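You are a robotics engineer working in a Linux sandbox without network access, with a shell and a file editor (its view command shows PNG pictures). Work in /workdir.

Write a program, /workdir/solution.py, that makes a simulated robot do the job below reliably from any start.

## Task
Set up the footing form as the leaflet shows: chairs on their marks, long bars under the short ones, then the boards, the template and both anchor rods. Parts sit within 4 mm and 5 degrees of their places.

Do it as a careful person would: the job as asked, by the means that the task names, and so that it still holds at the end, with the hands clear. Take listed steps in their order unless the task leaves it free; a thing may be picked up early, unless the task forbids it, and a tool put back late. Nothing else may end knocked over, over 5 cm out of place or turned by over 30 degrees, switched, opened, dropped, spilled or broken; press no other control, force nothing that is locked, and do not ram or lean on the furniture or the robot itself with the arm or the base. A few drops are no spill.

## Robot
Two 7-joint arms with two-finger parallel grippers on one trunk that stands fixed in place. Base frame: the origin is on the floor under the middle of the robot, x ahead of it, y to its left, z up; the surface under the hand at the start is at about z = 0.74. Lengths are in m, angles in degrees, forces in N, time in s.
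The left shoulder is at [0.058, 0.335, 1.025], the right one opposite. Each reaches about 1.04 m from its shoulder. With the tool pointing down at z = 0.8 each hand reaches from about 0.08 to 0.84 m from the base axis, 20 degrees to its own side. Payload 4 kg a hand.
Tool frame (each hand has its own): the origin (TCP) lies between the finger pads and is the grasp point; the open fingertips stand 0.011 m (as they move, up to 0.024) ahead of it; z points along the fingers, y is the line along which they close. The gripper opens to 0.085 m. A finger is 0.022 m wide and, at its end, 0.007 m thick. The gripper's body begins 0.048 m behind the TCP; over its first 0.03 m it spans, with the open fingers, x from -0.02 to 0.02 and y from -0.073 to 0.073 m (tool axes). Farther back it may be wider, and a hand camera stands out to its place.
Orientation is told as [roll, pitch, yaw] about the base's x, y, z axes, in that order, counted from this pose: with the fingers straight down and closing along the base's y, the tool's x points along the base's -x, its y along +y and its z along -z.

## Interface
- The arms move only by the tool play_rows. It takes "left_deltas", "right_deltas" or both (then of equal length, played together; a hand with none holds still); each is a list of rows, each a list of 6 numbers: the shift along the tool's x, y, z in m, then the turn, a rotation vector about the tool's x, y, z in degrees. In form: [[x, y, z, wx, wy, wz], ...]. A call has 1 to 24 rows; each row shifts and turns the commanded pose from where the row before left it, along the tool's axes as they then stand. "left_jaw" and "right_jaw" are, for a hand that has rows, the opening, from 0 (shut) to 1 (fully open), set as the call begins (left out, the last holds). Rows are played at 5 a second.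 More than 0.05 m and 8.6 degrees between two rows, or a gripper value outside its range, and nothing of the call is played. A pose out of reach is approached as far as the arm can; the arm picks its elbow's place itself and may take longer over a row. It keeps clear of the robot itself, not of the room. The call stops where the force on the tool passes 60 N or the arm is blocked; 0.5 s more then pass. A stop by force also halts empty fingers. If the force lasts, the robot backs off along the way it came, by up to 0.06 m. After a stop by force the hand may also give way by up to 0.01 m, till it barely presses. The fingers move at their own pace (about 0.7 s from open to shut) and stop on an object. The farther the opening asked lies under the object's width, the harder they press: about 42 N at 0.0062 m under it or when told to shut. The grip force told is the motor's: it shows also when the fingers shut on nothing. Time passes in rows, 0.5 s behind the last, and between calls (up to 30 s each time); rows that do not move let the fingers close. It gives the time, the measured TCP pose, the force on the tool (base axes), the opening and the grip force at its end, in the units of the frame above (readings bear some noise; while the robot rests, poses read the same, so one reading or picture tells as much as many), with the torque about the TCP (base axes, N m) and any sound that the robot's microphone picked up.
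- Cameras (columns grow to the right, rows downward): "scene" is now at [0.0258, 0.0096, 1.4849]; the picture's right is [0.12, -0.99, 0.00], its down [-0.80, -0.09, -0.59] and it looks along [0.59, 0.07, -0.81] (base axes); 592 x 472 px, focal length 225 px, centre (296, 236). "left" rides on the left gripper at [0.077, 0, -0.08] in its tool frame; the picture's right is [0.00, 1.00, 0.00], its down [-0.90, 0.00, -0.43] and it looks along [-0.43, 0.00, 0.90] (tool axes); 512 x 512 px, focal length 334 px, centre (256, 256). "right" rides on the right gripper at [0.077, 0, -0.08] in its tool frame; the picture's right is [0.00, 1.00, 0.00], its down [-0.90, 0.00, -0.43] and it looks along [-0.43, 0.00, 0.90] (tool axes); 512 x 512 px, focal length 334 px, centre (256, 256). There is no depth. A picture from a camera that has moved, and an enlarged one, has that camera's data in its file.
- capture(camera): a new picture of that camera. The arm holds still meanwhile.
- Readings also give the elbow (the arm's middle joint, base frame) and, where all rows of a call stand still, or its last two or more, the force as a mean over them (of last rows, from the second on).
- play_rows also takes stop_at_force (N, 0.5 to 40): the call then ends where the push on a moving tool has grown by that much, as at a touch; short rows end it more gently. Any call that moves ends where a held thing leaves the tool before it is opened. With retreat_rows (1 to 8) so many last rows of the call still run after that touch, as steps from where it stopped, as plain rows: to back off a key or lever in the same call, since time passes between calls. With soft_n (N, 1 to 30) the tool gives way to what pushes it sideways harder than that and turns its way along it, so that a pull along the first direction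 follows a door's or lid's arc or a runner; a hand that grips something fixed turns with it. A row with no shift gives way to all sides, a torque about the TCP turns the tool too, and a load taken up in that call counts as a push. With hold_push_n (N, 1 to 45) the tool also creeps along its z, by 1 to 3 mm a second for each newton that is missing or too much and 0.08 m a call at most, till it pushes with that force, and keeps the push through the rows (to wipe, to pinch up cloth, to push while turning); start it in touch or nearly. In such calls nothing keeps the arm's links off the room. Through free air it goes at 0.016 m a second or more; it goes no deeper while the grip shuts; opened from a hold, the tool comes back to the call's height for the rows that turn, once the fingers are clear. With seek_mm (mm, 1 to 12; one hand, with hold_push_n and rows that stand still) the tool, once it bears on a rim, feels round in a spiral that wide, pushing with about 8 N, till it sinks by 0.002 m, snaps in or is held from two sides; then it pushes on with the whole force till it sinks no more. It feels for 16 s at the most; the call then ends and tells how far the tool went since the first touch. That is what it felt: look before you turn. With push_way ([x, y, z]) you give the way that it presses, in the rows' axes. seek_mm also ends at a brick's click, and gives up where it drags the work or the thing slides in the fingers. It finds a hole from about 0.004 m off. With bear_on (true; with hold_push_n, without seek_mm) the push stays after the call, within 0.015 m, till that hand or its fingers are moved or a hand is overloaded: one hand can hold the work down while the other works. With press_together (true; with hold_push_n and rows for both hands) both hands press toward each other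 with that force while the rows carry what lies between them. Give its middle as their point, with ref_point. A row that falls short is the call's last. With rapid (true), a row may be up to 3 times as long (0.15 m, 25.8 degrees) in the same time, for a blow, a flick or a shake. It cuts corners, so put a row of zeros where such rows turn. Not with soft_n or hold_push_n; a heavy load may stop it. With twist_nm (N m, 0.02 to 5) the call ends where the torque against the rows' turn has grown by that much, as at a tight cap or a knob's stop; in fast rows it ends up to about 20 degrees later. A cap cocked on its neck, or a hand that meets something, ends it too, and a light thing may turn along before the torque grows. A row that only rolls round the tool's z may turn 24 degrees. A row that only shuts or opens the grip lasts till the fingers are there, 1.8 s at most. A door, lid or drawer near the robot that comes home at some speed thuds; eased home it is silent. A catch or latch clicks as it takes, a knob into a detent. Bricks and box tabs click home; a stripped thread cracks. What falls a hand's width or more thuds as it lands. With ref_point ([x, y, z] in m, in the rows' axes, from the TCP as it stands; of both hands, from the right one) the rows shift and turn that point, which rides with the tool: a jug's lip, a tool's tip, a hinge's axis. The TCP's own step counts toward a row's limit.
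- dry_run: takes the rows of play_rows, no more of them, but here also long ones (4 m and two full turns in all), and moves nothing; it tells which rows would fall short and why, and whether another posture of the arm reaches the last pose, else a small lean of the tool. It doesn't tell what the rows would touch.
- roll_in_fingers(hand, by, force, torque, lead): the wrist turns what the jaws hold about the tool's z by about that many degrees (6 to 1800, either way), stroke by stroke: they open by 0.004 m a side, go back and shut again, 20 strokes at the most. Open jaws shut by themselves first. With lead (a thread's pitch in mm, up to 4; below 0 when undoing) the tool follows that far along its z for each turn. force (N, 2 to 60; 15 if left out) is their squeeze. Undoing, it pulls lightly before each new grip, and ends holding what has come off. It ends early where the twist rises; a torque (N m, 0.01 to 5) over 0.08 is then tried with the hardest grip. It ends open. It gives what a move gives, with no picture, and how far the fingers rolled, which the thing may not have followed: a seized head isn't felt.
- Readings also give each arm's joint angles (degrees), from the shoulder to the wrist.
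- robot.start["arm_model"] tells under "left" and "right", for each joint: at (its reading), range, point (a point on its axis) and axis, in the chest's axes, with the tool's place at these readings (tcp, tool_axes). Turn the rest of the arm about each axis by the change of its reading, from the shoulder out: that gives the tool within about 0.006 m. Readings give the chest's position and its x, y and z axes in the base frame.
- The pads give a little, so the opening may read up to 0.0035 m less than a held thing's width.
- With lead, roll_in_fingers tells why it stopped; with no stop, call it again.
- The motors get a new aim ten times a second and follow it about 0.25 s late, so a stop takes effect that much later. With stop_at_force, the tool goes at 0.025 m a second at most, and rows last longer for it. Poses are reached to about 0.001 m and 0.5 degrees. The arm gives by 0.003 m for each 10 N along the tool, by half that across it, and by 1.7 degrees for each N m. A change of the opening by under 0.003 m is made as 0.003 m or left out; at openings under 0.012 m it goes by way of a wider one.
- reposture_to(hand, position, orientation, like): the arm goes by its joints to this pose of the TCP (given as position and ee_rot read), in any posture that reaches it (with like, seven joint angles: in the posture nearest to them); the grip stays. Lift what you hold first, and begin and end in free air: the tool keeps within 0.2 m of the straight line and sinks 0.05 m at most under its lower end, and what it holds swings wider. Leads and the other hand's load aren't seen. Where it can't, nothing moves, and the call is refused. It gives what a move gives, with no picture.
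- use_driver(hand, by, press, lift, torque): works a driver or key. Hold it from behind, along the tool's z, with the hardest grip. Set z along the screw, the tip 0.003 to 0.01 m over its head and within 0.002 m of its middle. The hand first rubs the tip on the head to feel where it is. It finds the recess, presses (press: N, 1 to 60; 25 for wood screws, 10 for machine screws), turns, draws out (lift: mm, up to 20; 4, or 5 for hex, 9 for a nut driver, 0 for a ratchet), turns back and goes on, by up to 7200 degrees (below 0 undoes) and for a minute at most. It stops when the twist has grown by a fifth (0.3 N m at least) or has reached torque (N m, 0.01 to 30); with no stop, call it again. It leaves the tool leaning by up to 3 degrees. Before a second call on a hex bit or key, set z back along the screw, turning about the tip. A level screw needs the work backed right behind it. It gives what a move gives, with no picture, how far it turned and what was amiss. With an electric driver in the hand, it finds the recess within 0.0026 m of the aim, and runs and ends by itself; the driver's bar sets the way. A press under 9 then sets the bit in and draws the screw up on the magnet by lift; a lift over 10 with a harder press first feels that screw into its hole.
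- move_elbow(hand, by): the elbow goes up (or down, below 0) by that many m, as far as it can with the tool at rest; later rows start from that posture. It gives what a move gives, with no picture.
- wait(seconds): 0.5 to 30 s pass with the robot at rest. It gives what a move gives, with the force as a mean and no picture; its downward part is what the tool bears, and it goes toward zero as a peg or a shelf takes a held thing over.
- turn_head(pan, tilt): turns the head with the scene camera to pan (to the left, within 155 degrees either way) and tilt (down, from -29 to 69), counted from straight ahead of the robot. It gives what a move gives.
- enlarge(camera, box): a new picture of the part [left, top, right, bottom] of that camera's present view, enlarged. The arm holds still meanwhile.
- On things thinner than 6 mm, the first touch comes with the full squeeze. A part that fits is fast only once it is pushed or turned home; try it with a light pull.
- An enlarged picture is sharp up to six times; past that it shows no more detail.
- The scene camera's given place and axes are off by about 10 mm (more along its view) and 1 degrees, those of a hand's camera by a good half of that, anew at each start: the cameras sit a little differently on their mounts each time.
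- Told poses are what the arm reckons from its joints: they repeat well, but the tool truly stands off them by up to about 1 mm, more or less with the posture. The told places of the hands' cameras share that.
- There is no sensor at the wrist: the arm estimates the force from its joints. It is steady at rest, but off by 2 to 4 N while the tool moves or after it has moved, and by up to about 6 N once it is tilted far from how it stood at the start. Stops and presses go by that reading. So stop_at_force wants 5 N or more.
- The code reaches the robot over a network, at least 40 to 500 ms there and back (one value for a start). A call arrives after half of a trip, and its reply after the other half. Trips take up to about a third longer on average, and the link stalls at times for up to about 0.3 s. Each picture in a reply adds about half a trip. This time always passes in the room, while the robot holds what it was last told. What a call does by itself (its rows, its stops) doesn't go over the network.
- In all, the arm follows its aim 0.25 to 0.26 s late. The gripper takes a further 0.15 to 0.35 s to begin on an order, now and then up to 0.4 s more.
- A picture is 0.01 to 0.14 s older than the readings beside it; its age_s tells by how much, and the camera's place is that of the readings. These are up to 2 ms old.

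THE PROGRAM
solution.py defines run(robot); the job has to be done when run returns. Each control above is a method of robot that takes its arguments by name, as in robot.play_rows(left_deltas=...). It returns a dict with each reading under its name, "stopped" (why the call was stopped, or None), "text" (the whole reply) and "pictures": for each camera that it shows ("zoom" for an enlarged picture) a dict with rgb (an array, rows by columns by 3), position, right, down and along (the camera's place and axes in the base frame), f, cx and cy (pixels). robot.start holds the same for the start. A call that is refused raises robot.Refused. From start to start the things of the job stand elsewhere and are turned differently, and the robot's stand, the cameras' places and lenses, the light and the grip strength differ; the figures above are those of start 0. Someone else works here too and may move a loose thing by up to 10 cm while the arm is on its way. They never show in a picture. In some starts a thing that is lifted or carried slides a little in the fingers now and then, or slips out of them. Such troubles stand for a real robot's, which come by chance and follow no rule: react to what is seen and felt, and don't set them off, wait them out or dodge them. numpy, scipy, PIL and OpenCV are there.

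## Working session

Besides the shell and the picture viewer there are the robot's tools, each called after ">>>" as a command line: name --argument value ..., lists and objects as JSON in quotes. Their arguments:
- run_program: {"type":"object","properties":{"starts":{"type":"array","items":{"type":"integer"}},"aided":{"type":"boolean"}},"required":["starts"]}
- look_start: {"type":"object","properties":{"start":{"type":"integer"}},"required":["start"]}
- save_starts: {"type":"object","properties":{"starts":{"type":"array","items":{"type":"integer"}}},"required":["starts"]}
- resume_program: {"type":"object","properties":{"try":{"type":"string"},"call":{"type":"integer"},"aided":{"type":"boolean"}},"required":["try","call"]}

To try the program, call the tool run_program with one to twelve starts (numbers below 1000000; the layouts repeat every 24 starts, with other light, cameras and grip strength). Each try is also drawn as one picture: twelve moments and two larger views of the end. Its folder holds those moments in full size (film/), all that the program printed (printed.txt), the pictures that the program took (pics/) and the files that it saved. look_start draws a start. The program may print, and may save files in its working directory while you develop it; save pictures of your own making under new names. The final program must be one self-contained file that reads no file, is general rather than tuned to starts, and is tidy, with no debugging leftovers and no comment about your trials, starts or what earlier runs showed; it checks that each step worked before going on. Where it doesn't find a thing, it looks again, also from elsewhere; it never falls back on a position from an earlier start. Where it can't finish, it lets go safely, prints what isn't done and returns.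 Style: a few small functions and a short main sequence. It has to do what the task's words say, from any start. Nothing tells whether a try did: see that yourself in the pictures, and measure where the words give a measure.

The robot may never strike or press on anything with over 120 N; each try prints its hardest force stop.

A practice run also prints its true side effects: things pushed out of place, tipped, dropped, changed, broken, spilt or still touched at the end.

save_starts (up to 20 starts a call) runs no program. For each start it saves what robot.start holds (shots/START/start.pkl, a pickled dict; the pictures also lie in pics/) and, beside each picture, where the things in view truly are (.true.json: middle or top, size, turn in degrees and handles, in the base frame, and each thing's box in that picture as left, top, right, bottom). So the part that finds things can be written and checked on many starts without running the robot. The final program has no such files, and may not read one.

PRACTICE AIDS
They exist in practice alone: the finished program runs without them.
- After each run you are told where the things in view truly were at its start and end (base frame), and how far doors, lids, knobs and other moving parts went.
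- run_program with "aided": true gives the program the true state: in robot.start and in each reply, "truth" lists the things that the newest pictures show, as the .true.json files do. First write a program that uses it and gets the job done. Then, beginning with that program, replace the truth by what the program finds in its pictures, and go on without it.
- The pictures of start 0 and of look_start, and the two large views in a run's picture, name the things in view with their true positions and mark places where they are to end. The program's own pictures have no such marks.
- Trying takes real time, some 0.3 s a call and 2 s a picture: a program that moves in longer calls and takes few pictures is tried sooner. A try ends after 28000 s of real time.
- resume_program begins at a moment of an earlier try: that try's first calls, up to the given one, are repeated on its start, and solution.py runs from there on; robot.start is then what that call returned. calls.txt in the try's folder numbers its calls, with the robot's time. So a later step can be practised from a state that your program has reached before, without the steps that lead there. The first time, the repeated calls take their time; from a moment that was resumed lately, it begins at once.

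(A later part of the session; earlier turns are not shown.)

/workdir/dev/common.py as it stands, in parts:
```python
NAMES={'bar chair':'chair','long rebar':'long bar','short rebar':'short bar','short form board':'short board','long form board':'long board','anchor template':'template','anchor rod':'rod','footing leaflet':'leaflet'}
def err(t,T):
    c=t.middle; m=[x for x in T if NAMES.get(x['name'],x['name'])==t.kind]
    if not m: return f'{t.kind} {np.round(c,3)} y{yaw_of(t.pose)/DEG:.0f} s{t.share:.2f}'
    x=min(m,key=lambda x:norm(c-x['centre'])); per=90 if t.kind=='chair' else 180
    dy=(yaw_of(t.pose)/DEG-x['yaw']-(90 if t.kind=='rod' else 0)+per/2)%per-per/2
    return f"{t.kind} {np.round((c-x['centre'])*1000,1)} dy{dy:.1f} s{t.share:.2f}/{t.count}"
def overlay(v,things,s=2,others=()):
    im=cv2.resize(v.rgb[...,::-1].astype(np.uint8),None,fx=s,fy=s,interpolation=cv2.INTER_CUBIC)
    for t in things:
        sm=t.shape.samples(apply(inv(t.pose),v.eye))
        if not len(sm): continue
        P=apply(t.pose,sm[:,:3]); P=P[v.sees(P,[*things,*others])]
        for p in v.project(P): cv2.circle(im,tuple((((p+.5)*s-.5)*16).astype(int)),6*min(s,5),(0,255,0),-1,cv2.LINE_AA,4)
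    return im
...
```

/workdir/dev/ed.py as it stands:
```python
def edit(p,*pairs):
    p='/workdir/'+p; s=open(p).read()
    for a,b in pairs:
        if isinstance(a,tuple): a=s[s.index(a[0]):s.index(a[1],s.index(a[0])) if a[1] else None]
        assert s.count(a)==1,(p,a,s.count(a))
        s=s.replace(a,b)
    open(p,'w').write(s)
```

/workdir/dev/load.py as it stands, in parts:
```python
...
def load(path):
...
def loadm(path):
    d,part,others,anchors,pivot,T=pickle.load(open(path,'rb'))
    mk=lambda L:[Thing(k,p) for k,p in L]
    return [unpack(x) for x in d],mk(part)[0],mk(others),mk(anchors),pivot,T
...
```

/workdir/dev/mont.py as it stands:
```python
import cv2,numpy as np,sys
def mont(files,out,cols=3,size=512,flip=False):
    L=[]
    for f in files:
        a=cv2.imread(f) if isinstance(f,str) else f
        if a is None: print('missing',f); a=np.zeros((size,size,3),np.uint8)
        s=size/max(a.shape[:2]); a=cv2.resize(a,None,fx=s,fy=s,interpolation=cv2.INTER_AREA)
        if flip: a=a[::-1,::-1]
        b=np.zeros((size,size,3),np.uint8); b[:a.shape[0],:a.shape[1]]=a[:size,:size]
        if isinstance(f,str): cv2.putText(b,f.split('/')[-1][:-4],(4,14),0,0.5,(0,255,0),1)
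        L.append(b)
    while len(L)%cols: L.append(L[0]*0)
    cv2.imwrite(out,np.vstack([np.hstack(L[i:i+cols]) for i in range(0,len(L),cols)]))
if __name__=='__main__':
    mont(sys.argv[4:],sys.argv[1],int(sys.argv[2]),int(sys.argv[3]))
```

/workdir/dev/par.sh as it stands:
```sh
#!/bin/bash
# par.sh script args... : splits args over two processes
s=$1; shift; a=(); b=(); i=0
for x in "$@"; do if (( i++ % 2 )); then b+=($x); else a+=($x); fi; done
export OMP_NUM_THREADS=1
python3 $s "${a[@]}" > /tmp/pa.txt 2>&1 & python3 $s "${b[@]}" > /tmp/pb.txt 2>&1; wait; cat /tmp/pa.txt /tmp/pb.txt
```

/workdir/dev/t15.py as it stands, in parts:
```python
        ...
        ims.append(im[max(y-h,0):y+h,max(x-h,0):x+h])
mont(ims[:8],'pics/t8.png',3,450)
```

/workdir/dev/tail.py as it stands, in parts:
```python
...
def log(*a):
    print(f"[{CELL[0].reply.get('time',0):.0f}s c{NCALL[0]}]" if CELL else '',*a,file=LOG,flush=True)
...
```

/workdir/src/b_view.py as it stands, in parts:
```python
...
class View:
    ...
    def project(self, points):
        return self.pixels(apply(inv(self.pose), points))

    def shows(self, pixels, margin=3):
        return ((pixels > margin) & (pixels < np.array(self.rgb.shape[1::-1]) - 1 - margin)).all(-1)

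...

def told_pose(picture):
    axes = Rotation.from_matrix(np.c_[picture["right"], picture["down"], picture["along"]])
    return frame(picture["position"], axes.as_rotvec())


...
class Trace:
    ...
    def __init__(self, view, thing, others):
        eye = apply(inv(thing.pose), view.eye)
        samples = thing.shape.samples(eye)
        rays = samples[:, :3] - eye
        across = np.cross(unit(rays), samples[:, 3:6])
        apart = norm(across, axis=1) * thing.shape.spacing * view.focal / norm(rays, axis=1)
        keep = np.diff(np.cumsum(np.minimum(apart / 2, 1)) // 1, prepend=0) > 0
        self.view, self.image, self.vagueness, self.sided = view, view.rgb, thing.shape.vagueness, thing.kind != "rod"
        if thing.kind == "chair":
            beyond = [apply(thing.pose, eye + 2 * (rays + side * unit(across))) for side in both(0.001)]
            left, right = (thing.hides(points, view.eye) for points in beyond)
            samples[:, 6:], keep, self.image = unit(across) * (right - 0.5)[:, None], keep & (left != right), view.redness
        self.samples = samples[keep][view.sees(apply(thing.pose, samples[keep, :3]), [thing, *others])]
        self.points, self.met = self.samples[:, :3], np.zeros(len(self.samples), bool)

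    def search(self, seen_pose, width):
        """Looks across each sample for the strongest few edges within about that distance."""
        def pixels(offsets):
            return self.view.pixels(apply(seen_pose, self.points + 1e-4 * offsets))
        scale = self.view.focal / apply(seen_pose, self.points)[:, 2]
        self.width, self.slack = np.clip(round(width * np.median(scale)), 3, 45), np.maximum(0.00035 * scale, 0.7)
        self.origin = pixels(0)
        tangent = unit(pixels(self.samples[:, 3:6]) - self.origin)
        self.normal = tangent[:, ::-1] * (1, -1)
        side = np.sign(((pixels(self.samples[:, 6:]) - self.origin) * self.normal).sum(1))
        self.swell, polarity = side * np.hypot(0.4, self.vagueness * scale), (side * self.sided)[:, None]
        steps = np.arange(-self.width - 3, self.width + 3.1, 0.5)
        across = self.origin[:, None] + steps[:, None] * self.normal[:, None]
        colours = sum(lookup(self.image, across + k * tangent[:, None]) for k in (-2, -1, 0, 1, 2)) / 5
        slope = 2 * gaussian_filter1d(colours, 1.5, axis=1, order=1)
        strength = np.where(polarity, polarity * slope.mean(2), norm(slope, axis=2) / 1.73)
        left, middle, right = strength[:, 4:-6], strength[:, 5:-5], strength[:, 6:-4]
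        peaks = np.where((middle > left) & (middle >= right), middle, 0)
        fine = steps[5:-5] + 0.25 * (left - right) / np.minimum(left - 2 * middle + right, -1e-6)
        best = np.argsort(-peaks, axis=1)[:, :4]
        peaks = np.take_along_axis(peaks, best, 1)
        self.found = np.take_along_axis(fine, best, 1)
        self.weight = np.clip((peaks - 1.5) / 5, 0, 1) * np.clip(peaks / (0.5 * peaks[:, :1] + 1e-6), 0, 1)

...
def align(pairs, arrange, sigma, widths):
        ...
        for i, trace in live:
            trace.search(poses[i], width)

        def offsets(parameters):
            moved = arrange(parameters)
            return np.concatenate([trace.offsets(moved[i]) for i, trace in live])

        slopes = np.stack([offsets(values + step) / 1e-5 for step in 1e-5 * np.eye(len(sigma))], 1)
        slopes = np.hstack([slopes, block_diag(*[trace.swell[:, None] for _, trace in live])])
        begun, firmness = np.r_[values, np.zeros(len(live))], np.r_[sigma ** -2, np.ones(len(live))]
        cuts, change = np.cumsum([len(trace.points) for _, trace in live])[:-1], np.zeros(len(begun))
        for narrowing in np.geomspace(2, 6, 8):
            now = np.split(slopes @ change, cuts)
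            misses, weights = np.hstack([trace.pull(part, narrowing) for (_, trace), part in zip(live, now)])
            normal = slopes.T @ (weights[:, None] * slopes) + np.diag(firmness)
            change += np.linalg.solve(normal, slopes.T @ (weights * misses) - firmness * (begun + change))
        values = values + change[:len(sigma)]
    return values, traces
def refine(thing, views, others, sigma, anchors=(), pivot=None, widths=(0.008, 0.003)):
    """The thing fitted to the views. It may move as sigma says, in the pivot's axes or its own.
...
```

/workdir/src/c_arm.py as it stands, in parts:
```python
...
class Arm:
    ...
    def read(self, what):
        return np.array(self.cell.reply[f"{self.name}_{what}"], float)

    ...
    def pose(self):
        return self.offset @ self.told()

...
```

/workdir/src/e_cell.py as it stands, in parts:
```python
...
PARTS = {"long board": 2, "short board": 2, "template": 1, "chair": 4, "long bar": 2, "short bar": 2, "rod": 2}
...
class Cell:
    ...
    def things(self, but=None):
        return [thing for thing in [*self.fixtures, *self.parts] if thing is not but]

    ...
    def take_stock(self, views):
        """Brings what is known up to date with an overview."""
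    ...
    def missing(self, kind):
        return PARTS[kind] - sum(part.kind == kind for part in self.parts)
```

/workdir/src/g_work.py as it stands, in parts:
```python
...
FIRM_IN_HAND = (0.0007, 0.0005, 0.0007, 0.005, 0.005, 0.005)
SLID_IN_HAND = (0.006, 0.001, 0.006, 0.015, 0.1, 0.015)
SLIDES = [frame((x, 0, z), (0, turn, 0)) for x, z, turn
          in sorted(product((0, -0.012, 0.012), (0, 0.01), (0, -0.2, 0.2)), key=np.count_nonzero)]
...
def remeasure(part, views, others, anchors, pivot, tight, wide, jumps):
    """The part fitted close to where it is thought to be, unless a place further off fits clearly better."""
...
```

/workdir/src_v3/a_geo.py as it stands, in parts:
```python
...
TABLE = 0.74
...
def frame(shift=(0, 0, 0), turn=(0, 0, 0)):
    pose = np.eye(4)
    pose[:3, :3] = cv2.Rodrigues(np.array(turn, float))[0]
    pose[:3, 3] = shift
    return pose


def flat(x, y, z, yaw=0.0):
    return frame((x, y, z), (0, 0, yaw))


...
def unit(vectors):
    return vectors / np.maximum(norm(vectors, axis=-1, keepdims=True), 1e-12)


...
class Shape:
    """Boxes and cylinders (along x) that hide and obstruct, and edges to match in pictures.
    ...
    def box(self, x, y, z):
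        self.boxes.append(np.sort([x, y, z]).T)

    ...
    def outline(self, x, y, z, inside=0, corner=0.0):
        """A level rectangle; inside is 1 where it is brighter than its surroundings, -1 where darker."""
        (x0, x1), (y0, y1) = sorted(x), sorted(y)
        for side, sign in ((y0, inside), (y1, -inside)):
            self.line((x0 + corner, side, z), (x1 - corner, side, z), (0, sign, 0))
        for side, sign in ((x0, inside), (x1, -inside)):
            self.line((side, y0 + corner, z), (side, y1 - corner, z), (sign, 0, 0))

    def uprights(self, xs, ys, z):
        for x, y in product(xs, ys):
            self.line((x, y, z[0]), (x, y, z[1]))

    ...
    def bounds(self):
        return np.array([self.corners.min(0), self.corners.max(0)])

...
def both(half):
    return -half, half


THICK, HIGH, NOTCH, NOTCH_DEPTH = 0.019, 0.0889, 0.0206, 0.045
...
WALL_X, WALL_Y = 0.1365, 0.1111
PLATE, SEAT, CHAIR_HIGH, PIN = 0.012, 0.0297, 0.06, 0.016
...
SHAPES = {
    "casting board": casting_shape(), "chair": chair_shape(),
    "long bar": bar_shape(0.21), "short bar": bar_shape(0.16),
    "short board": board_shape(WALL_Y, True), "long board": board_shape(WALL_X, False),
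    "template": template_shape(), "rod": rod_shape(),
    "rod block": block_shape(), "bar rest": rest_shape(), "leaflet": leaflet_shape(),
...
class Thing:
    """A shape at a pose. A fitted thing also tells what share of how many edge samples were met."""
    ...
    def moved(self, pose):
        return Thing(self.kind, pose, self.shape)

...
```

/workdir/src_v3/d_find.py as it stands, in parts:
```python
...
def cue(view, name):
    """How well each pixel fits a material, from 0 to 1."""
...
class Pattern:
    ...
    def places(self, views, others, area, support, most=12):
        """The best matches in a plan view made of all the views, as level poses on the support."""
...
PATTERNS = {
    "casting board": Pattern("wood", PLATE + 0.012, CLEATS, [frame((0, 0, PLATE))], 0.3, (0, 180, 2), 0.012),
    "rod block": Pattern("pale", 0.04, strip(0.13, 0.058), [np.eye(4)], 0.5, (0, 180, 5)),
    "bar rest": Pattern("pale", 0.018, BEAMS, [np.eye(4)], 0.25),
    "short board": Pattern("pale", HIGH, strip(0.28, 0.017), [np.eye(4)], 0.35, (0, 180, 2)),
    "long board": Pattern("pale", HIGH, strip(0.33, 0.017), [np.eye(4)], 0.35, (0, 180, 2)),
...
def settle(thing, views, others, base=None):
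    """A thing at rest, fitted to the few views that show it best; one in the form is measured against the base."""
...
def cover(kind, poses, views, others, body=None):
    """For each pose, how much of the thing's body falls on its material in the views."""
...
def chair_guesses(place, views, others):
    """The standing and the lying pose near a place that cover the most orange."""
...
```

```bash
cd /workdir; cat > dev/t18.py <<'E'
exec(open('dev/load.py').read())
import re
def cases(runs,kinds):
    for r in runs:
        for l in open(r+'/log.txt'):
            m=re.search(r'  track (.*?) \[.*#(\d+)',l)
            if m and 'SETBACK' not in l and m[1] in kinds: yield r,int(m[2]),loadm(f'{r}/m{int(m[2]):03d}.pkl')
def truth_of(t,T):
    m=[x for x in T[::-1] if NAMES.get(x['name'],x['name'])==t.kind]
    return min(m,key=lambda x:norm(t.middle-x['centre'])) if m else None
RUNS=['runs/016_start94','runs/015_start94','runs/015_start75','runs/015_start82','runs/015_start86']
def study(kinds,tag='',show=False,sig=None):
  res={}
  for r,n,(vs,part,others,anchors,pivot,T) in cases(RUNS,kinds):
    x=truth_of(part,T)
    if x is None or norm(part.middle-x['centre'])>0.012 or (r[5:8]=='016' and n>19) or (r[5:]=='015_start94' and 46<=n<=50): continue
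    start=part.moved(frame(x['centre']-part.middle)@part.pose); row=[]
    for V in (vs[:1],vs[1:],vs):
        f=refine(start,V,others,sig or SLID_IN_HAND,anchors,pivot,(0.004,0.0015,0.0015))
        row.append((*(pivot[:3,:3].T@(f.middle-x['centre'])*1000 if part.kind in ('rod','chair') else (f.middle-x['centre'])@np.c_[part.pose[:3,0]*np.sign(part.pose[:3,0]@pivot[:3,0]),part.pose[:3,1],(0,0,1)]*1000),f.share,f.count))
    res.setdefault(part.kind,[]).append(row)
    if show: print(r[5:],n,part.kind,np.round(row,1).tolist())
  for k,A in res.items():
    A=np.array(A); print(tag,k,len(A))
    for j,nm in enumerate(('hand ','scene','both ')): print('   ',nm,'rms',np.round(np.sqrt((A[:,j,:3]**2).mean(0)),1),'mean',np.round(A[:,j].mean(0),2).tolist())
if __name__=='__main__': study(sys.argv[1].split(','),show=len(sys.argv)>2)
E
python3 dev/t18.py "long board,short board,template,rod,long bar,short bar"
```

```text
 long board 36
    hand  rms [1.7 0.6 2.4] mean [0.65, 0.31, -1.45, 0.85, 84.47]
    scene rms [2.8 0.6 2.5] mean [1.91, 0.2, -1.91, 0.87, 232.61]
    both  rms [1.6 0.7 2. ] mean [-0.23, 0.26, -1.53, 0.85, 318.47]
 long bar 30
    hand  rms [1.8 0.5 2.5] mean [0.72, 0.03, -0.84, 0.81, 87.5]
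    scene rms [0.7 0.2 0.4] mean [0.11, -0.03, -0.17, 0.61, 49.4]
    both  rms [0.9 0.4 1.7] mean [0.22, 0.02, -0.96, 0.86, 137.03]
 short bar 8
    hand  rms [1.  0.5 1.5] mean [-0.07, 0.25, -1.31, 0.8, 75.38]
    scene rms [1.1 0.4 1.2] mean [-0.62, 0.13, 0.35, 0.57, 35.12]
    both  rms [1.3 0.5 1.6] mean [-0.83, 0.23, -0.03, 0.78, 109.62]
 short board 13
    hand  rms [2.  0.9 3.5] mean [0.45, 0.75, -3.11, 0.83, 93.08]
    scene rms [2.8 1.3 4.3] mean [1.55, 0.62, -3.05, 0.89, 238.31]
    both  rms [1.9 0.9 1.9] mean [0.78, 0.58, -1.67, 0.85, 322.85]
 template 3
    hand  rms [0.2 0.2 0.2] mean [0.23, 0.15, 0.15, 0.95, 106.67]
    scene rms [0.7 1.3 2. ] mean [0.55, 1.02, -1.85, 0.92, 223.67]
    both  rms [0.3 0.1 0.3] mean [0.27, -0.03, -0.22, 0.9, 330.33]
 rod 6
    hand  rms [1.9 0.8 3.1] mean [-1.81, 0.02, 2.81, 0.92, 132.17]
    scene rms [0.7 1.2 0.5] mean [0.41, -1.16, 0.24, 0.92, 104.17]
    both  rms [0.5 0.6 0.3] mean [-0.3, 0.05, 0.04, 0.88, 237.83]
```

```bash
cd /workdir; cat > dev/t19.py <<'E'
exec(open('dev/t18.py').read().split("if __name__")[0])
def board2(notch_at,open_above,c,ct,dens,vag):
    shape, y, top = Shape(0.004,vag), both(THICK / 2-c), HIGH - ct
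    if dens:
        def line(a,b,bright=(0,0,0),shape=shape):
            a, b = np.array(a, float), np.array(b, float)
            count = max(1, round((norm(b - a)*dens)**.5 / shape.spacing))
            shape.edges = np.vstack([shape.edges, [np.r_[a + (b - a) * (i + 0.5) / count, unit(b - a), bright] for i in range(count)]])
        shape.line=line
    inner, outer, end = notch_at - NOTCH / 2-c, notch_at + NOTCH / 2+c, notch_at + 0.0299-c
    floor = HIGH - NOTCH_DEPTH if open_above else NOTCH_DEPTH
    body, toothed = ((0, floor), (floor, top)) if open_above else ((floor, top), (0, floor))
    teeth = [(-end, -outer), both(inner), (outer, end)]
    shape.box(both(end), y, body)
    for x in teeth: shape.box(x, y, toothed)
    for x in teeth if open_above else [both(end)]: shape.outline(x, y, top, 1)
    for x in [both(end)] if open_above else teeth: shape.outline(x, y, max(c,0.0003))
    for x in ((-outer, -inner), (inner, outer)):
        shape.outline(x, y, floor); shape.uprights(x, y, toothed)
    shape.uprights(both(end), y, (0, top))
    if open_above: shape.box(both(0.003), both(0.003), (top, HIGH + PIN))
    return shape
for a in sys.argv[1:]:
    c,ct,dens,vag=[float(x)/1000 for x in a.split(',')]
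    SHAPES['long board']=board2(WALL_X,False,c,ct,dens,vag); SHAPES['short board']=board2(WALL_Y,True,c,ct,dens,vag)
    study(['long board','short board'],a)
E
dev/par.sh dev/t19.py 0.3,0.4,0,0.4 0.5,0.5,0,0.4 0,0.7,60,0.4 0.3,0.4,60,0.4 0.3,0.3,60,0.2 0.3,0.7,0,0.8| grep -v scene
```

```text
0.3,0.4,0,0.4 long board 36
    hand  rms [2.2 0.6 2.2] mean [0.02, 0.38, 0.14, 0.84, 85.78]
    both  rms [3.4 0.6 1.7] mean [-2.17, 0.36, -0.2, 0.86, 323.11]
0.3,0.4,0,0.4 short board 13
    hand  rms [2.7 1.  1.7] mean [-0.57, 0.84, -0.84, 0.83, 93.08]
    both  rms [1.1 0.9 1.7] mean [-0.21, 0.56, -1.41, 0.86, 327.77]
0,0.7,60,0.4 long board 36
    hand  rms [1.7 0.5 2.5] mean [0.63, 0.24, -1.92, 0.86, 36.92]
    both  rms [1.5 0.6 2. ] mean [0.37, 0.27, -1.5, 0.86, 208.97]
0,0.7,60,0.4 short board 13
    hand  rms [1.9 0.9 3.3] mean [0.21, 0.7, -2.79, 0.83, 55.85]
    both  rms [2.  0.8 2.4] mean [0.92, 0.56, -1.99, 0.84, 274.62]
0.3,0.3,60,0.2 long board 36
    hand  rms [2.2 0.6 1.8] mean [0.18, 0.36, -0.15, 0.84, 37.5]
    both  rms [2.9 0.7 1.3] mean [-1.64, 0.42, -0.57, 0.86, 210.11]
0.3,0.3,60,0.2 short board 13
    hand  rms [3.  1.  1.2] mean [-1.45, 0.83, -0.53, 0.84, 59.46]
    both  rms [1.  0.9 1.7] mean [-0.45, 0.57, -1.45, 0.85, 274.77]
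0.5,0.5,0,0.4 long board 36
    hand  rms [2.8 0.6 2.6] mean [-0.2, 0.4, 1.41, 0.84, 84.61]
    both  rms [4.7 0.6 2.2] mean [-3.05, 0.32, 0.43, 0.85, 321.17]
0.5,0.5,0,0.4 short board 13
    hand  rms [3.7 1.1 1.9] mean [-1.45, 0.91, 0.71, 0.84, 91.46]
    both  rms [1.4 0.8 1.5] mean [-0.88, 0.47, -1.24, 0.85, 321.77]
0.3,0.4,60,0.4 long board 36
    hand  rms [2.1 0.6 1.9] mean [0.2, 0.35, -0.05, 0.85, 37.47]
    both  rms [3.1 0.7 1.5] mean [-1.78, 0.4, -0.31, 0.86, 210.08]
0.3,0.4,60,0.4 short board 13
    hand  rms [2.6 1.  1. ] mean [-0.89, 0.83, -0.47, 0.84, 59.38]
    both  rms [1.  0.9 1.7] mean [-0.39, 0.55, -1.36, 0.85, 274.85]
0.3,0.7,0,0.8 long board 36
    hand  rms [2.1 0.6 2.2] mean [0.0, 0.37, 0.27, 0.84, 85.83]
    both  rms [3.5 0.6 1.8] mean [-2.23, 0.34, -0.11, 0.86, 326.0]
0.3,0.7,0,0.8 short board 13
    hand  rms [2.7 1.  1.8] mean [-0.59, 0.83, -0.77, 0.84, 94.23]
    both  rms [1.2 0.8 1.5] mean [-0.15, 0.53, -1.13, 0.86, 328.23]
```

```bash
cd /workdir; python3 - <<'E'
exec(open('dev/ed.py').read())
edit('src/b_view.py',('''        self.swell, polarity = side * np.hypot(0.4, self.vagueness * scale), (side * self.sided)[:, None]
''','''        spread = ((self.origin - self.origin.mean(0)) * self.normal).sum(1)
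        self.distortions = np.c_[side * np.hypot(0.4, self.vagueness * scale), spread * self.vagueness / self.size]
        polarity = (side * self.sided)[:, None]
'''),('''        if thing.kind == "chair":
            beyond''','''        self.size = thing.shape.bounds.max() / ZOOM
        if thing.kind == "chair":
            beyond'''),
('''block_diag(*[trace.swell[:, None] for _, trace in live])])''','''block_diag(*[trace.distortions for _, trace in live])])'''),
('''np.r_[values, np.zeros(len(live))], np.r_[sigma ** -2, np.ones(len(live))]''','''np.r_[values, np.zeros(2 * len(live))], np.r_[sigma ** -2, np.ones(2 * len(live))]'''),
('''def told_pose(''','''ZOOM = 1


def told_pose('''))
E
cat > dev/t20.py <<'E'
exec(open('dev/t18.py').read().split("if __name__")[0])
def first_tracks():
    for r in RUNS:
        fresh=False
        for l in open(r+'/log.txt'):
            if ' plan ' in l: fresh=True
            m=re.search(r'  track (.*?) \[.*#(\d+)',l)
            if m and fresh:
                fresh=False; c=loadm(f'{r}/m{int(m[2]):03d}.pkl'); x=truth_of(c[1],c[5])
                if x is not None and norm(c[1].middle-x['centre'])<0.02: yield r,int(m[2]),c,x
C=list(first_tracks())
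for a in sys.argv[1:]:
    ZOOM=float(a); res={}; bad=[]
    for r,n,(vs,part,others,anchors,pivot,T),x in C:
        f=remeasure(part,vs,others,anchors,pivot,FIRM_IN_HAND,SLID_IN_HAND,SLIDES)
        e0,e=[(t.middle-x['centre'])*1000 for t in (part,f)]
        res.setdefault(part.kind,[]).append([norm(e0[:2]),e0[2],norm(e[:2]),e[2]])
        if norm(e[:2])>1.8 or abs(e[2])>2.5: bad.append(f'{r[-2:]}#{n} {part.kind} {e0.round(1)}->{e.round(1)}')
    print('zoom',a,'; '.join(f'{k} {len(A)} {np.sqrt((np.array(A)**2).mean(0)).round(1)}' for k,A in res.items())); print('  ','\n   '.join(bad))
E
dev/par.sh dev/t20.py 0.001 1 2 4
```

```text
zoom 0.001 long board 8 [2.2 0.5 0.8 1.2]; chair 17 [1.  3.  1.3 1.3]; long bar 15 [2.4 2.4 1.  2.1]; short bar 6 [1.4 1.8 0.7 3.1]; short board 9 [1.  0.9 0.9 1.1]; template 2 [0.8 0.3 0.3 0.2]; rod 4 [1.3 0.7 0.5 0.6]
   94#36 short board [ 1.5 -0.8  2.2]->[ 0.6  0.6 -2.9]
   75#8 chair [ 1.2 -0.4  0.5]->[ 3.2  0.8 -3.7]
   75#17 long bar [1.4 1.3 1. ]->[ 1.  -0.7 -5.6]
   75#37 short bar [ 0.5 -1.3  1.7]->[-0.3  0.4 -7.2]
   75#47 long board [0.6 0.1 0.6]->[ 0.7 -0.1 -2.9]
   86#34 long bar [-0.2  1.1 -3. ]->[-0.2  0.7 -3. ]
   86#37 long bar [-5.5 -1.5 -4.1]->[-0.3 -0.3 -2.7]
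   86#45 long bar [-2.3 -0.5 -2.6]->[-2.3  0.1 -2.7]
   86#53 chair [ 1.  -1.2 12.2]->[2.1 0.  2.6]
zoom 2 long board 8 [2.2 0.5 0.9 1. ]; chair 17 [1.  3.  1.1 1.6]; long bar 15 [2.4 2.4 1.  2.2]; short bar 6 [1.4 1.8 0.7 3.1]; short board 9 [1.  0.9 0.8 1. ]; template 2 [0.8 0.3 0.5 0.5]; rod 4 [1.3 0.7 0.5 0.7]
   94#5 chair [-0.7 -1.   0.4]->[-2.2 -0.5 -3.4]
   94#36 short board [ 1.5 -0.8  2.2]->[ 0.4  0.5 -2.5]
   75#17 long bar [1.4 1.3 1. ]->[ 1.1 -0.8 -6.2]
   75#37 short bar [ 0.5 -1.3  1.7]->[-0.3  0.4 -7.2]
   86#34 long bar [-0.2  1.1 -3. ]->[-0.2  0.7 -3. ]
   86#37 long bar [-5.5 -1.5 -4.1]->[-0.3 -0.4 -2.7]
   86#45 long bar [-2.3 -0.5 -2.6]->[-2.3  0.  -2.7]
   86#53 chair [ 1.  -1.2 12.2]->[2.9 0.1 4.3]
zoom 1 long board 8 [2.2 0.5 0.9 1. ]; chair 17 [1.  3.  1.2 1.4]; long bar 15 [2.4 2.4 1.  2.2]; short bar 6 [1.4 1.8 0.6 3.1]; short board 9 [1.  0.9 0.9 1.1]; template 2 [0.8 0.3 0.5 0.3]; rod 4 [1.3 0.7 0.5 0.7]
   94#36 short board [ 1.5 -0.8  2.2]->[ 0.6  0.6 -2.9]
   75#8 chair [ 1.2 -0.4  0.5]->[ 3.1  0.7 -3.5]
   75#17 long bar [1.4 1.3 1. ]->[ 1.  -0.8 -6. ]
   75#37 short bar [ 0.5 -1.3  1.7]->[-0.3  0.4 -7.2]
   86#34 long bar [-0.2  1.1 -3. ]->[-0.2  0.7 -3. ]
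   86#37 long bar [-5.5 -1.5 -4.1]->[-0.3 -0.3 -2.7]
   86#45 long bar [-2.3 -0.5 -2.6]->[-2.3  0.  -2.7]
   86#53 chair [ 1.  -1.2 12.2]->[2.3 0.1 3.1]
zoom 4 long board 8 [2.2 0.5 1.  1.1]; chair 17 [1.  3.  1.5 3.2]; long bar 15 [2.4 2.4 0.9 2.3]; short bar 6 [1.4 1.8 0.6 3.2]; short board 9 [1.  0.9 0.9 1.2]; template 2 [0.8 0.3 0.6 0.7]; rod 4 [1.3 0.7 0.6 0.6]
   94#5 chair [-0.7 -1.   0.4]->[-2.3 -0.6 -5.5]
   94#36 short board [ 1.5 -0.8  2.2]->[ 0.7  0.6 -3. ]
   75#17 long bar [1.4 1.3 1. ]->[ 1.1 -0.7 -6.2]
   75#37 short bar [ 0.5 -1.3  1.7]->[-0.2  0.4 -7.3]
   86#34 long bar [-0.2  1.1 -3. ]->[-0.2  0.7 -3. ]
   86#37 long bar [-5.5 -1.5 -4.1]->[-0.3 -0.4 -2.8]
   86#45 long bar [-2.3 -0.5 -2.6]->[-2.3  0.  -2.7]
   86#53 chair [ 1.  -1.2 12.2]->[ 5.1 -0.3 11.7]
```

```bash
cd /workdir; python3 - <<'E'
exec(open('dev/ed.py').read())
edit('src/b_view.py',(('        spread = ((self.origin','        steps = np.arange(-self.width'),'''        self.swell, polarity = side * np.hypot(0.4, self.vagueness * scale), (side * self.sided)[:, None]
'''),('''        self.size = thing.shape.bounds.max() / ZOOM
''',''),
('''block_diag(*[trace.distortions for _, trace in live])])''','''block_diag(*[trace.swell[:, None] for _, trace in live])])'''),
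('''np.r_[values, np.zeros(2 * len(live))], np.r_[sigma ** -2, np.ones(2 * len(live))]''','''np.r_[values, np.zeros(len(live))], np.r_[sigma ** -2, np.ones(len(live))]'''),
('''ZOOM = 1


''',''))
E
diff src/b_view.py src_v3/b_view.py; ls runs/015_start82/data* runs/015_start86/data*; sed -n '96,200p' runs/015_start82/log.txt | grep -v "track\|look\|  plan\|FILL" | cut -c1-170
```

```text
19,21c19,20
<         """A picture in which only the chairs stand out, whatever light falls on them."""
<         rgb = self.rgb / np.float32(np.exp(self.tint))
<         return np.maximum(300 * (rgb[..., :1] - rgb[..., 1:2]) / (rgb.sum(2, keepdims=True) + 25), 25).repeat(3, 2)
---
>         """A picture in which the chairs are bright, whatever light falls on them."""
>         return (300 * (self.rgb[..., 0] - self.rgb[..., 1]) / (self.rgb.sum(2) + 25))[..., None].repeat(3, 2)
runs/015_start82/data0.pkl
runs/015_start82/data1.pkl
runs/015_start82/data10.pkl
runs/015_start82/data11.pkl
runs/015_start82/data2.pkl
runs/015_start82/data3.pkl
runs/015_start82/data4.pkl
runs/015_start82/data5.pkl
runs/015_start82/data6.pkl
runs/015_start82/data7.pkl
runs/015_start82/data8.pkl
runs/015_start82/data9.pkl
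runs/015_start86/data0.pkl
runs/015_start86/data1.pkl
runs/015_start86/data10.pkl
runs/015_start86/data11.pkl
runs/015_start86/data2.pkl
runs/015_start86/data3.pkl
runs/015_start86/data4.pkl
runs/015_start86/data5.pkl
runs/015_start86/data6.pkl
runs/015_start86/data7.pkl
runs/015_start86/data8.pkl
runs/015_start86/data9.pkl
[924s c566]    play failed left stopped in row 11 (left hand): the force on the tool changed by as much as was asked; the commanded pose now lies on the row's line, as fa
[932s c568]   let go at [ 0.7936 -0.0014  0.7563] F [-2.1 -1.4 10.4]
[944s c576]   inspect long board [-0.7  0.1 -0.9] dy-0.1 s0.93/371 off [1.5 2.9 0. ] [-0.  -0.   0.2] others 79 85 86 92 55 75 44 55 91 82 #47
[944s c576] not filled long board
[983s c601]    play failed left stopped in row 5 (left hand): the force on the tool changed by as much as was asked; the commanded pose now lies on the row's line, as far
[991s c603]    play failed left stopped in row 8 (left hand): the force on the tool changed by as much as was asked; the commanded pose now lies on the row's line, as far
[991s c603]   NOT DOWN [ 1.7 -0.9 28. ] [ 0.  -3.3  4.4]
[1013s c619]    play failed left stopped in row 5 (left hand): the force on the tool changed by as much as was asked; the commanded pose now lies on the row's line, as fa
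[1021s c621]    play failed left stopped in row 10 (left hand): the force on the tool changed by as much as was asked; the commanded pose now lies on the row's line, as f
[1021s c621]   NOT DOWN [-0.2  0.3 19.2] [-0.6 -1.9  4. ]
[1040s c631]    play failed left stopped in row 10 (left hand): the force on the tool changed by as much as was asked; the commanded pose now lies on the row's line, as f
[1048s c633]    play failed left stopped in row 7 (left hand): the force on the tool changed by as much as was asked; the commanded pose now lies on the row's line, as fa
[1048s c633]   NOT DOWN [ 0.7  1.4 18.6] [ 0.1 -0.7  3.5]
[1051s c634] SETBACK in insert the long board does not go down ['long board [ 1.2  0.4 -1.1] dy-0.1 s0.88/407', 'long board [ 1.2  0.4 -1.1] dy-0.1 s0.88/407'] #57
[1061s c639]    play failed left stopped in row 5 (left hand): the force on the tool changed by as much as was asked; the commanded pose now lies on the row's line, as fa
[1061s c639]   let go at [ 0.787  -0.0065  0.7713] F [-1.6 -1.7  2.7]
[1139s c695] stock 13 4 ['long board', 'short board'] 97 94 0 0 0 0 0 0 0 0 0 0 72
[1162s c704] SETBACK in recheck the short board is not where it should be ['rod block [ 0.81  -0.294  0.76 ] y90 s1.00', 'short board [91.5  1.7  0.4] dy-0.3 s0.28/150'] 
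[1232s c753]    base casting board [-0.2  0.3 -1.1] dy-0.2 s0.77/1502
[1232s c753] stock 13 4 ['long board', 'short board'] 97 94 0 0 0 0 0 0 0 0 0 0 74
[1256s c762] SETBACK in recheck the short board is not where it should be ['rod block [ 0.81  -0.294  0.76 ] y90 s1.00', 'short board [105.6   2.5 -10.9] dy0.1 s0.13/150'
[1332s c814]    base casting board [-0.2  0.5 -1.2] dy-0.2 s0.74/1446
[1332s c814] stock 13 4 ['long board', 'short board'] 97 94 0 0 0 0 0 0 0 0 0 0 76
[1352s c821] SETBACK in recheck the short board is not where it should be ['rod block [ 0.809 -0.294  0.76 ] y90 s1.00', 'short board [ 67.3   1.8 -10.9] dy0.4 s0.29/149'
[1428s c872]    base casting board [-0.3  0.8 -1.2] dy-0.1 s0.78/1435
[1428s c872] stock 13 4 ['long board', 'short board'] 97 94 0 0 0 0 0 0 0 0 0 0 79
[1451s c880] SETBACK in recheck the short board is not where it should be ['rod block [ 0.809 -0.294  0.76 ] y90 s1.00', 'short board [55.7  1.3  0.4] dy0.2 s0.27/147'] #
[1528s c932] stock 13 4 ['long board', 'short board'] 97 94 0 0 0 0 0 0 0 0 0 0 77
[1528s c932] SETBACK in fill the short board does not come to sit ['rod block [ 0.809 -0.294  0.76 ] y90 s1.00', 'long board [-218.5    9.4  -26.9] dy-1.5 s0.12/916'] #66
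[1610s c986]    base casting board [-0.2  0.5 -1.2] dy-0.2 s0.79/1403
[1610s c986] stock 13 4 ['long board', 'short board'] 97 94 0 0 0 0 0 0 0 0 0 0 77
[1656s c1018]   let go at [ 0.6842 -0.1381  0.7521] F [-1.9 -0.4  2.8]
[1667s c1026]    base casting board [-0.3  0.5 -1.1] dy-0.3 s0.79/543
[1667s c1026]   inspect short board [ 0.1  0.7 -0.6] dy-0.3 s0.77/512 off [ 0.3 -0.4 -0. ] [ 0.  0. -0.] others 80 87 87 94 72 77 64 87 #72
[1667s c1026] SETBACK in fill no short board is to be seen ['casting board [-0.3  0.5 -1.1] dy-0.3 s0.79/543', 'short bar [ 0.1  0.7 -0.3] dy-0.1 s0.87/39'] #73
[1739s c1079]    base casting board [-0.1  0.5 -1.2] dy-0.2 s0.79/1427
[1739s c1079] stock 13 4 ['long board', 'short board'] 97 94 0 0 0 0 0 0 0 0 0 0 0
[1739s c1079] SETBACK in fill no short board is to be seen ['casting board [-0.3  0.5 -1.1] dy-0.3 s0.79/543', 'long board [-220.    -4.8  -16.9] dy-0.7 s0.24/811'] #74
[1812s c1129]    base casting board [-0.4  0.5 -1.2] dy-0.2 s0.80/1382
[1812s c1129] stock 13 4 ['long board', 'short board'] 97 94 0 0 0 0 0 0 0 0 0 0 0
[1812s c1129] SETBACK in fill no short board is to be seen ['casting board [-0.3  0.5 -1.1] dy-0.3 s0.79/543', 'long board [-220.8   -4.6  -16.8] dy-0.5 s0.20/834'] #75
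[1890s c1178]    base casting board [-0.3  0.5 -1.2] dy-0.2 s0.80/1424
[1890s c1178] stock 13 4 ['long board', 'short board'] 97 94 0 0 0 0 0 0 0 0 0 0 0
[1890s c1178] SETBACK in fill no short board is to be seen ['casting board [-0.3  0.5 -1.1] dy-0.3 s0.79/543', 'long board [-220.7   -5.5  -16.8] dy-0.2 s0.17/899'] #76
[1904s c1180] filled 9 setbacks 12 real 1907s cpu 212s
```

```bash
cd /workdir; python3 - <<'E'
exec(open('dev/load.py').read())
c,vs,T=load('runs/015_start82/data3.pkl')
print([(t['name'],t['centre'],t['yaw'],t['tilt']) for t in T if 'form board' in t['name']])
c2,v2,T2=load('runs/015_start86/data1.pkl')
ims=[vs[1].rgb,vs[0].rgb,vs[-1].rgb,vs[-2].rgb]
P=np.array([0.988,-0.457,0.76])
for v in v2:
    p=v.project(P)
    if v.shows(p,5): print(p.round(),norm(v.eye-P).round(2)); ims.append(v.rgb)
mont([np.uint8(i[...,::-1]) for i in ims[:8]],'pics/m.png',4,400)
E
```

```text
[('short form board', [0.702, 0.238, 0.756], -16.0, 95), ('short form board', [0.676, -0.132, 0.804], 1.0, 0), ('long form board', [0.708, 0.324, 0.784], 0.0, 0), ('long form board', [0.786, -0.012, 0.823], -89.0, 9)]
[171.  72.] 1.28
[318.  32.] 0.35
[427. 202.] 0.4
[459. 360.] 0.49
```

View /workdir/pics/m.png

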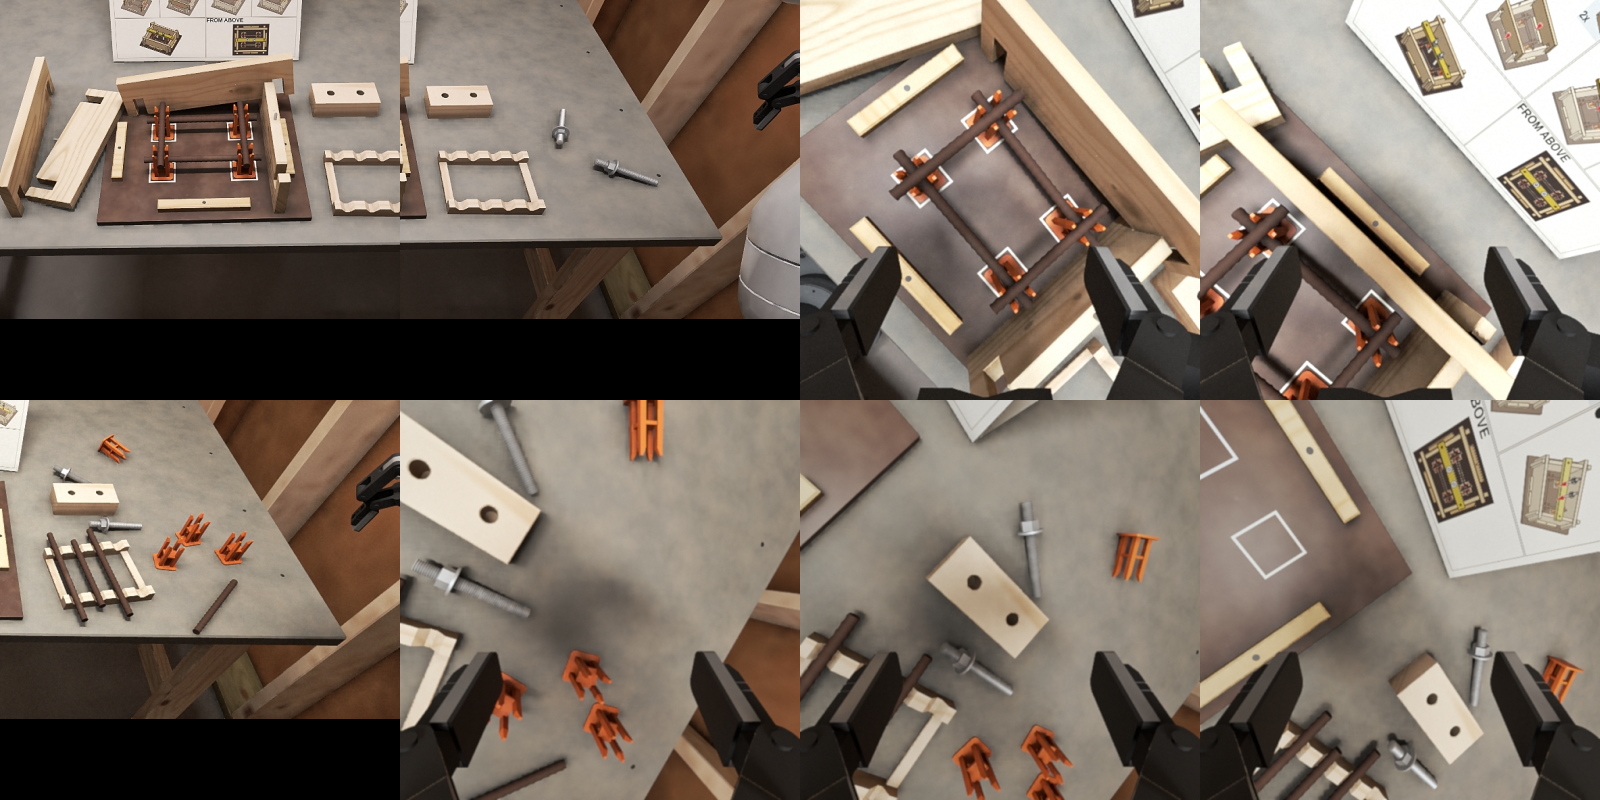

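```bash
cd /workdir; cat > dev/t8.py <<'E'
exec(open('dev/load.py').read())
c,vs,T=load(sys.argv[1]); kinds=sys.argv[2].split(',')
c.take_stock(vs); others=[t for t in c.things() if t.kind not in kinds]
print([k for k in PARTS if c.missing(k)],c.bench)
for k in kinds:
  for sup in (TABLE,TABLE+PLATE)[:1+('bar' in k)]:
    for p in PATTERNS[k].places(vs,others,c.bench,sup):
        gs=chair_guesses(p,vs,others) if k=='chair' else [p@r for r in PATTERNS[k].poses]
        for g in gs:
            f=settle(Thing(k,g),vs,others); print(np.round(p[:3,3],3),err(f,T),round(cover(k,[f.pose],vs,others)[0],2),round(cover(k,[g],vs,others)[0],2),f.pose[2,2].round(2))
if len(sys.argv)>3:
    P=np.array([*eval(sys.argv[3]),0.75]); ims=[]
    f=min([settle(Thing(k,g),vs,others) for g in chair_guesses(flat(*P[:2],TABLE),vs,others)],key=lambda f:-f.share)
    for v in vs:
        p=v.project(P)
        if v.shows(p,10):
            im=overlay(v,[f],5); cu=cv2.resize(cue(v,PATTERNS[kinds[0]].material)*255,None,fx=5,fy=5); x,y=(p*5).astype(int); h=int(5*0.05*v.focal/norm(v.eye-P))
            sl=np.s_[max(y-h,0):y+h,max(x-h,0):x+h]; ims+=[im[sl],np.uint8(cu[sl])[...,None].repeat(3,2)]
    mont(ims[:12],'pics/t8.png',4,330)
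E
python3 dev/t8.py runs/015_start86/data1.pkl chair 0.988,-0.457
```

```text
['chair'] (np.float64(0.48000000000000015), 1.06, np.float64(-0.7439999999999999), np.float64(0.6480000000000014))
[ 0.648 -0.478  0.74 ] chair [ 0.4 -0.   0. ] dy-0.7 s0.93/346 0.94 0.94 1.0
[ 0.648 -0.478  0.74 ] chair [ 6.2  8.5 -0. ] dy34.7 s0.26/369 0.72 0.8 1.0
[ 0.712 -0.546  0.74 ] chair [0.4 0.8 0. ] dy0.2 s0.91/408 0.97 0.97 1.0
[ 0.712 -0.546  0.74 ] chair [1.1 7.6 0. ] dy36.4 s0.31/440 0.78 0.8 1.0
[ 0.662 -0.608  0.74 ] chair [0.7 1.2 0. ] dy0.3 s0.91/307 0.98 0.98 1.0
[ 0.662 -0.608  0.74 ] chair [-5.9  8.1  0. ] dy-16.6 s0.31/311 0.77 0.83 1.0
[ 0.986 -0.44   0.74 ] chair [18.6  5.  13. ] dy-0.9 s0.50/333 0.69 0.73 1.0
[ 0.986 -0.44   0.74 ] chair [32.5 16.5 13. ] dy6.3 s0.25/279 0.4 0.96 1.0
[ 0.98 -0.46  0.74] chair [17.8  4.5 13. ] dy1.8 s0.51/309 0.69 0.72 1.0
[ 0.98 -0.46  0.74] chair [32.5 16.5 13. ] dy6.1 s0.25/277 0.4 0.96 1.0
[ 0.66  -0.588  0.74 ] chair [-1.2  3.5 -0. ] dy-24.7 s0.39/319 0.85 0.84 1.0
[ 0.66  -0.588  0.74 ] chair [0.7 1.3 0. ] dy-0.1 s0.89/306 0.98 0.77 1.0
[ 0.712 -0.526  0.74 ] chair [0.4 0.8 0. ] dy0.2 s0.91/408 0.97 0.95 1.0
[ 0.712 -0.526  0.74 ] chair [ 3.2 -1.3  0. ] dy-19.6 s0.46/427 0.87 0.75 1.0
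[ 0.666 -0.628  0.74 ] chair [0.7 1.2 0. ] dy0.3 s0.91/309 0.98 0.98 1.0
[ 0.666 -0.628  0.74 ] chair [-1.8  3.5  0.1] dy0.2 s0.54/310 0.94 0.83 1.0
[ 0.648 -0.458  0.74 ] chair [ 0.4 -0.   0. ] dy-0.7 s0.93/346 0.94 0.94 1.0
[ 0.648 -0.458  0.74 ] chair [ -5.6 -12.8  -0. ] dy-31.4 s0.34/402 0.64 0.78 1.0
[ 0.714 -0.566  0.74 ] chair [0.4 0.8 0. ] dy0.2 s0.91/408 0.97 0.97 1.0
[ 0.714 -0.566  0.74 ] chair [ 2.6 12.5  0. ] dy-44.8 s0.33/464 0.67 0.79 1.0
[ 0.968 -0.74   0.74 ] chair [  -6.8 -313.2   13. ] dy-24.5 s0.25/102 0.89 0.83 1.0
[ 0.968 -0.74   0.74 ] chair [  14.3 -313.5   13. ] dy-44.6 s0.13/91 0.89 0.82 1.0
[ 0.644 -0.498  0.74 ] chair [ 0.4 -0.   0. ] dy-0.7 s0.93/346 0.94 0.94 1.0
[ 0.644 -0.498  0.74 ] chair [ 6.3  8.5 -0. ] dy34.7 s0.26/374 0.72 0.8 1.0
```

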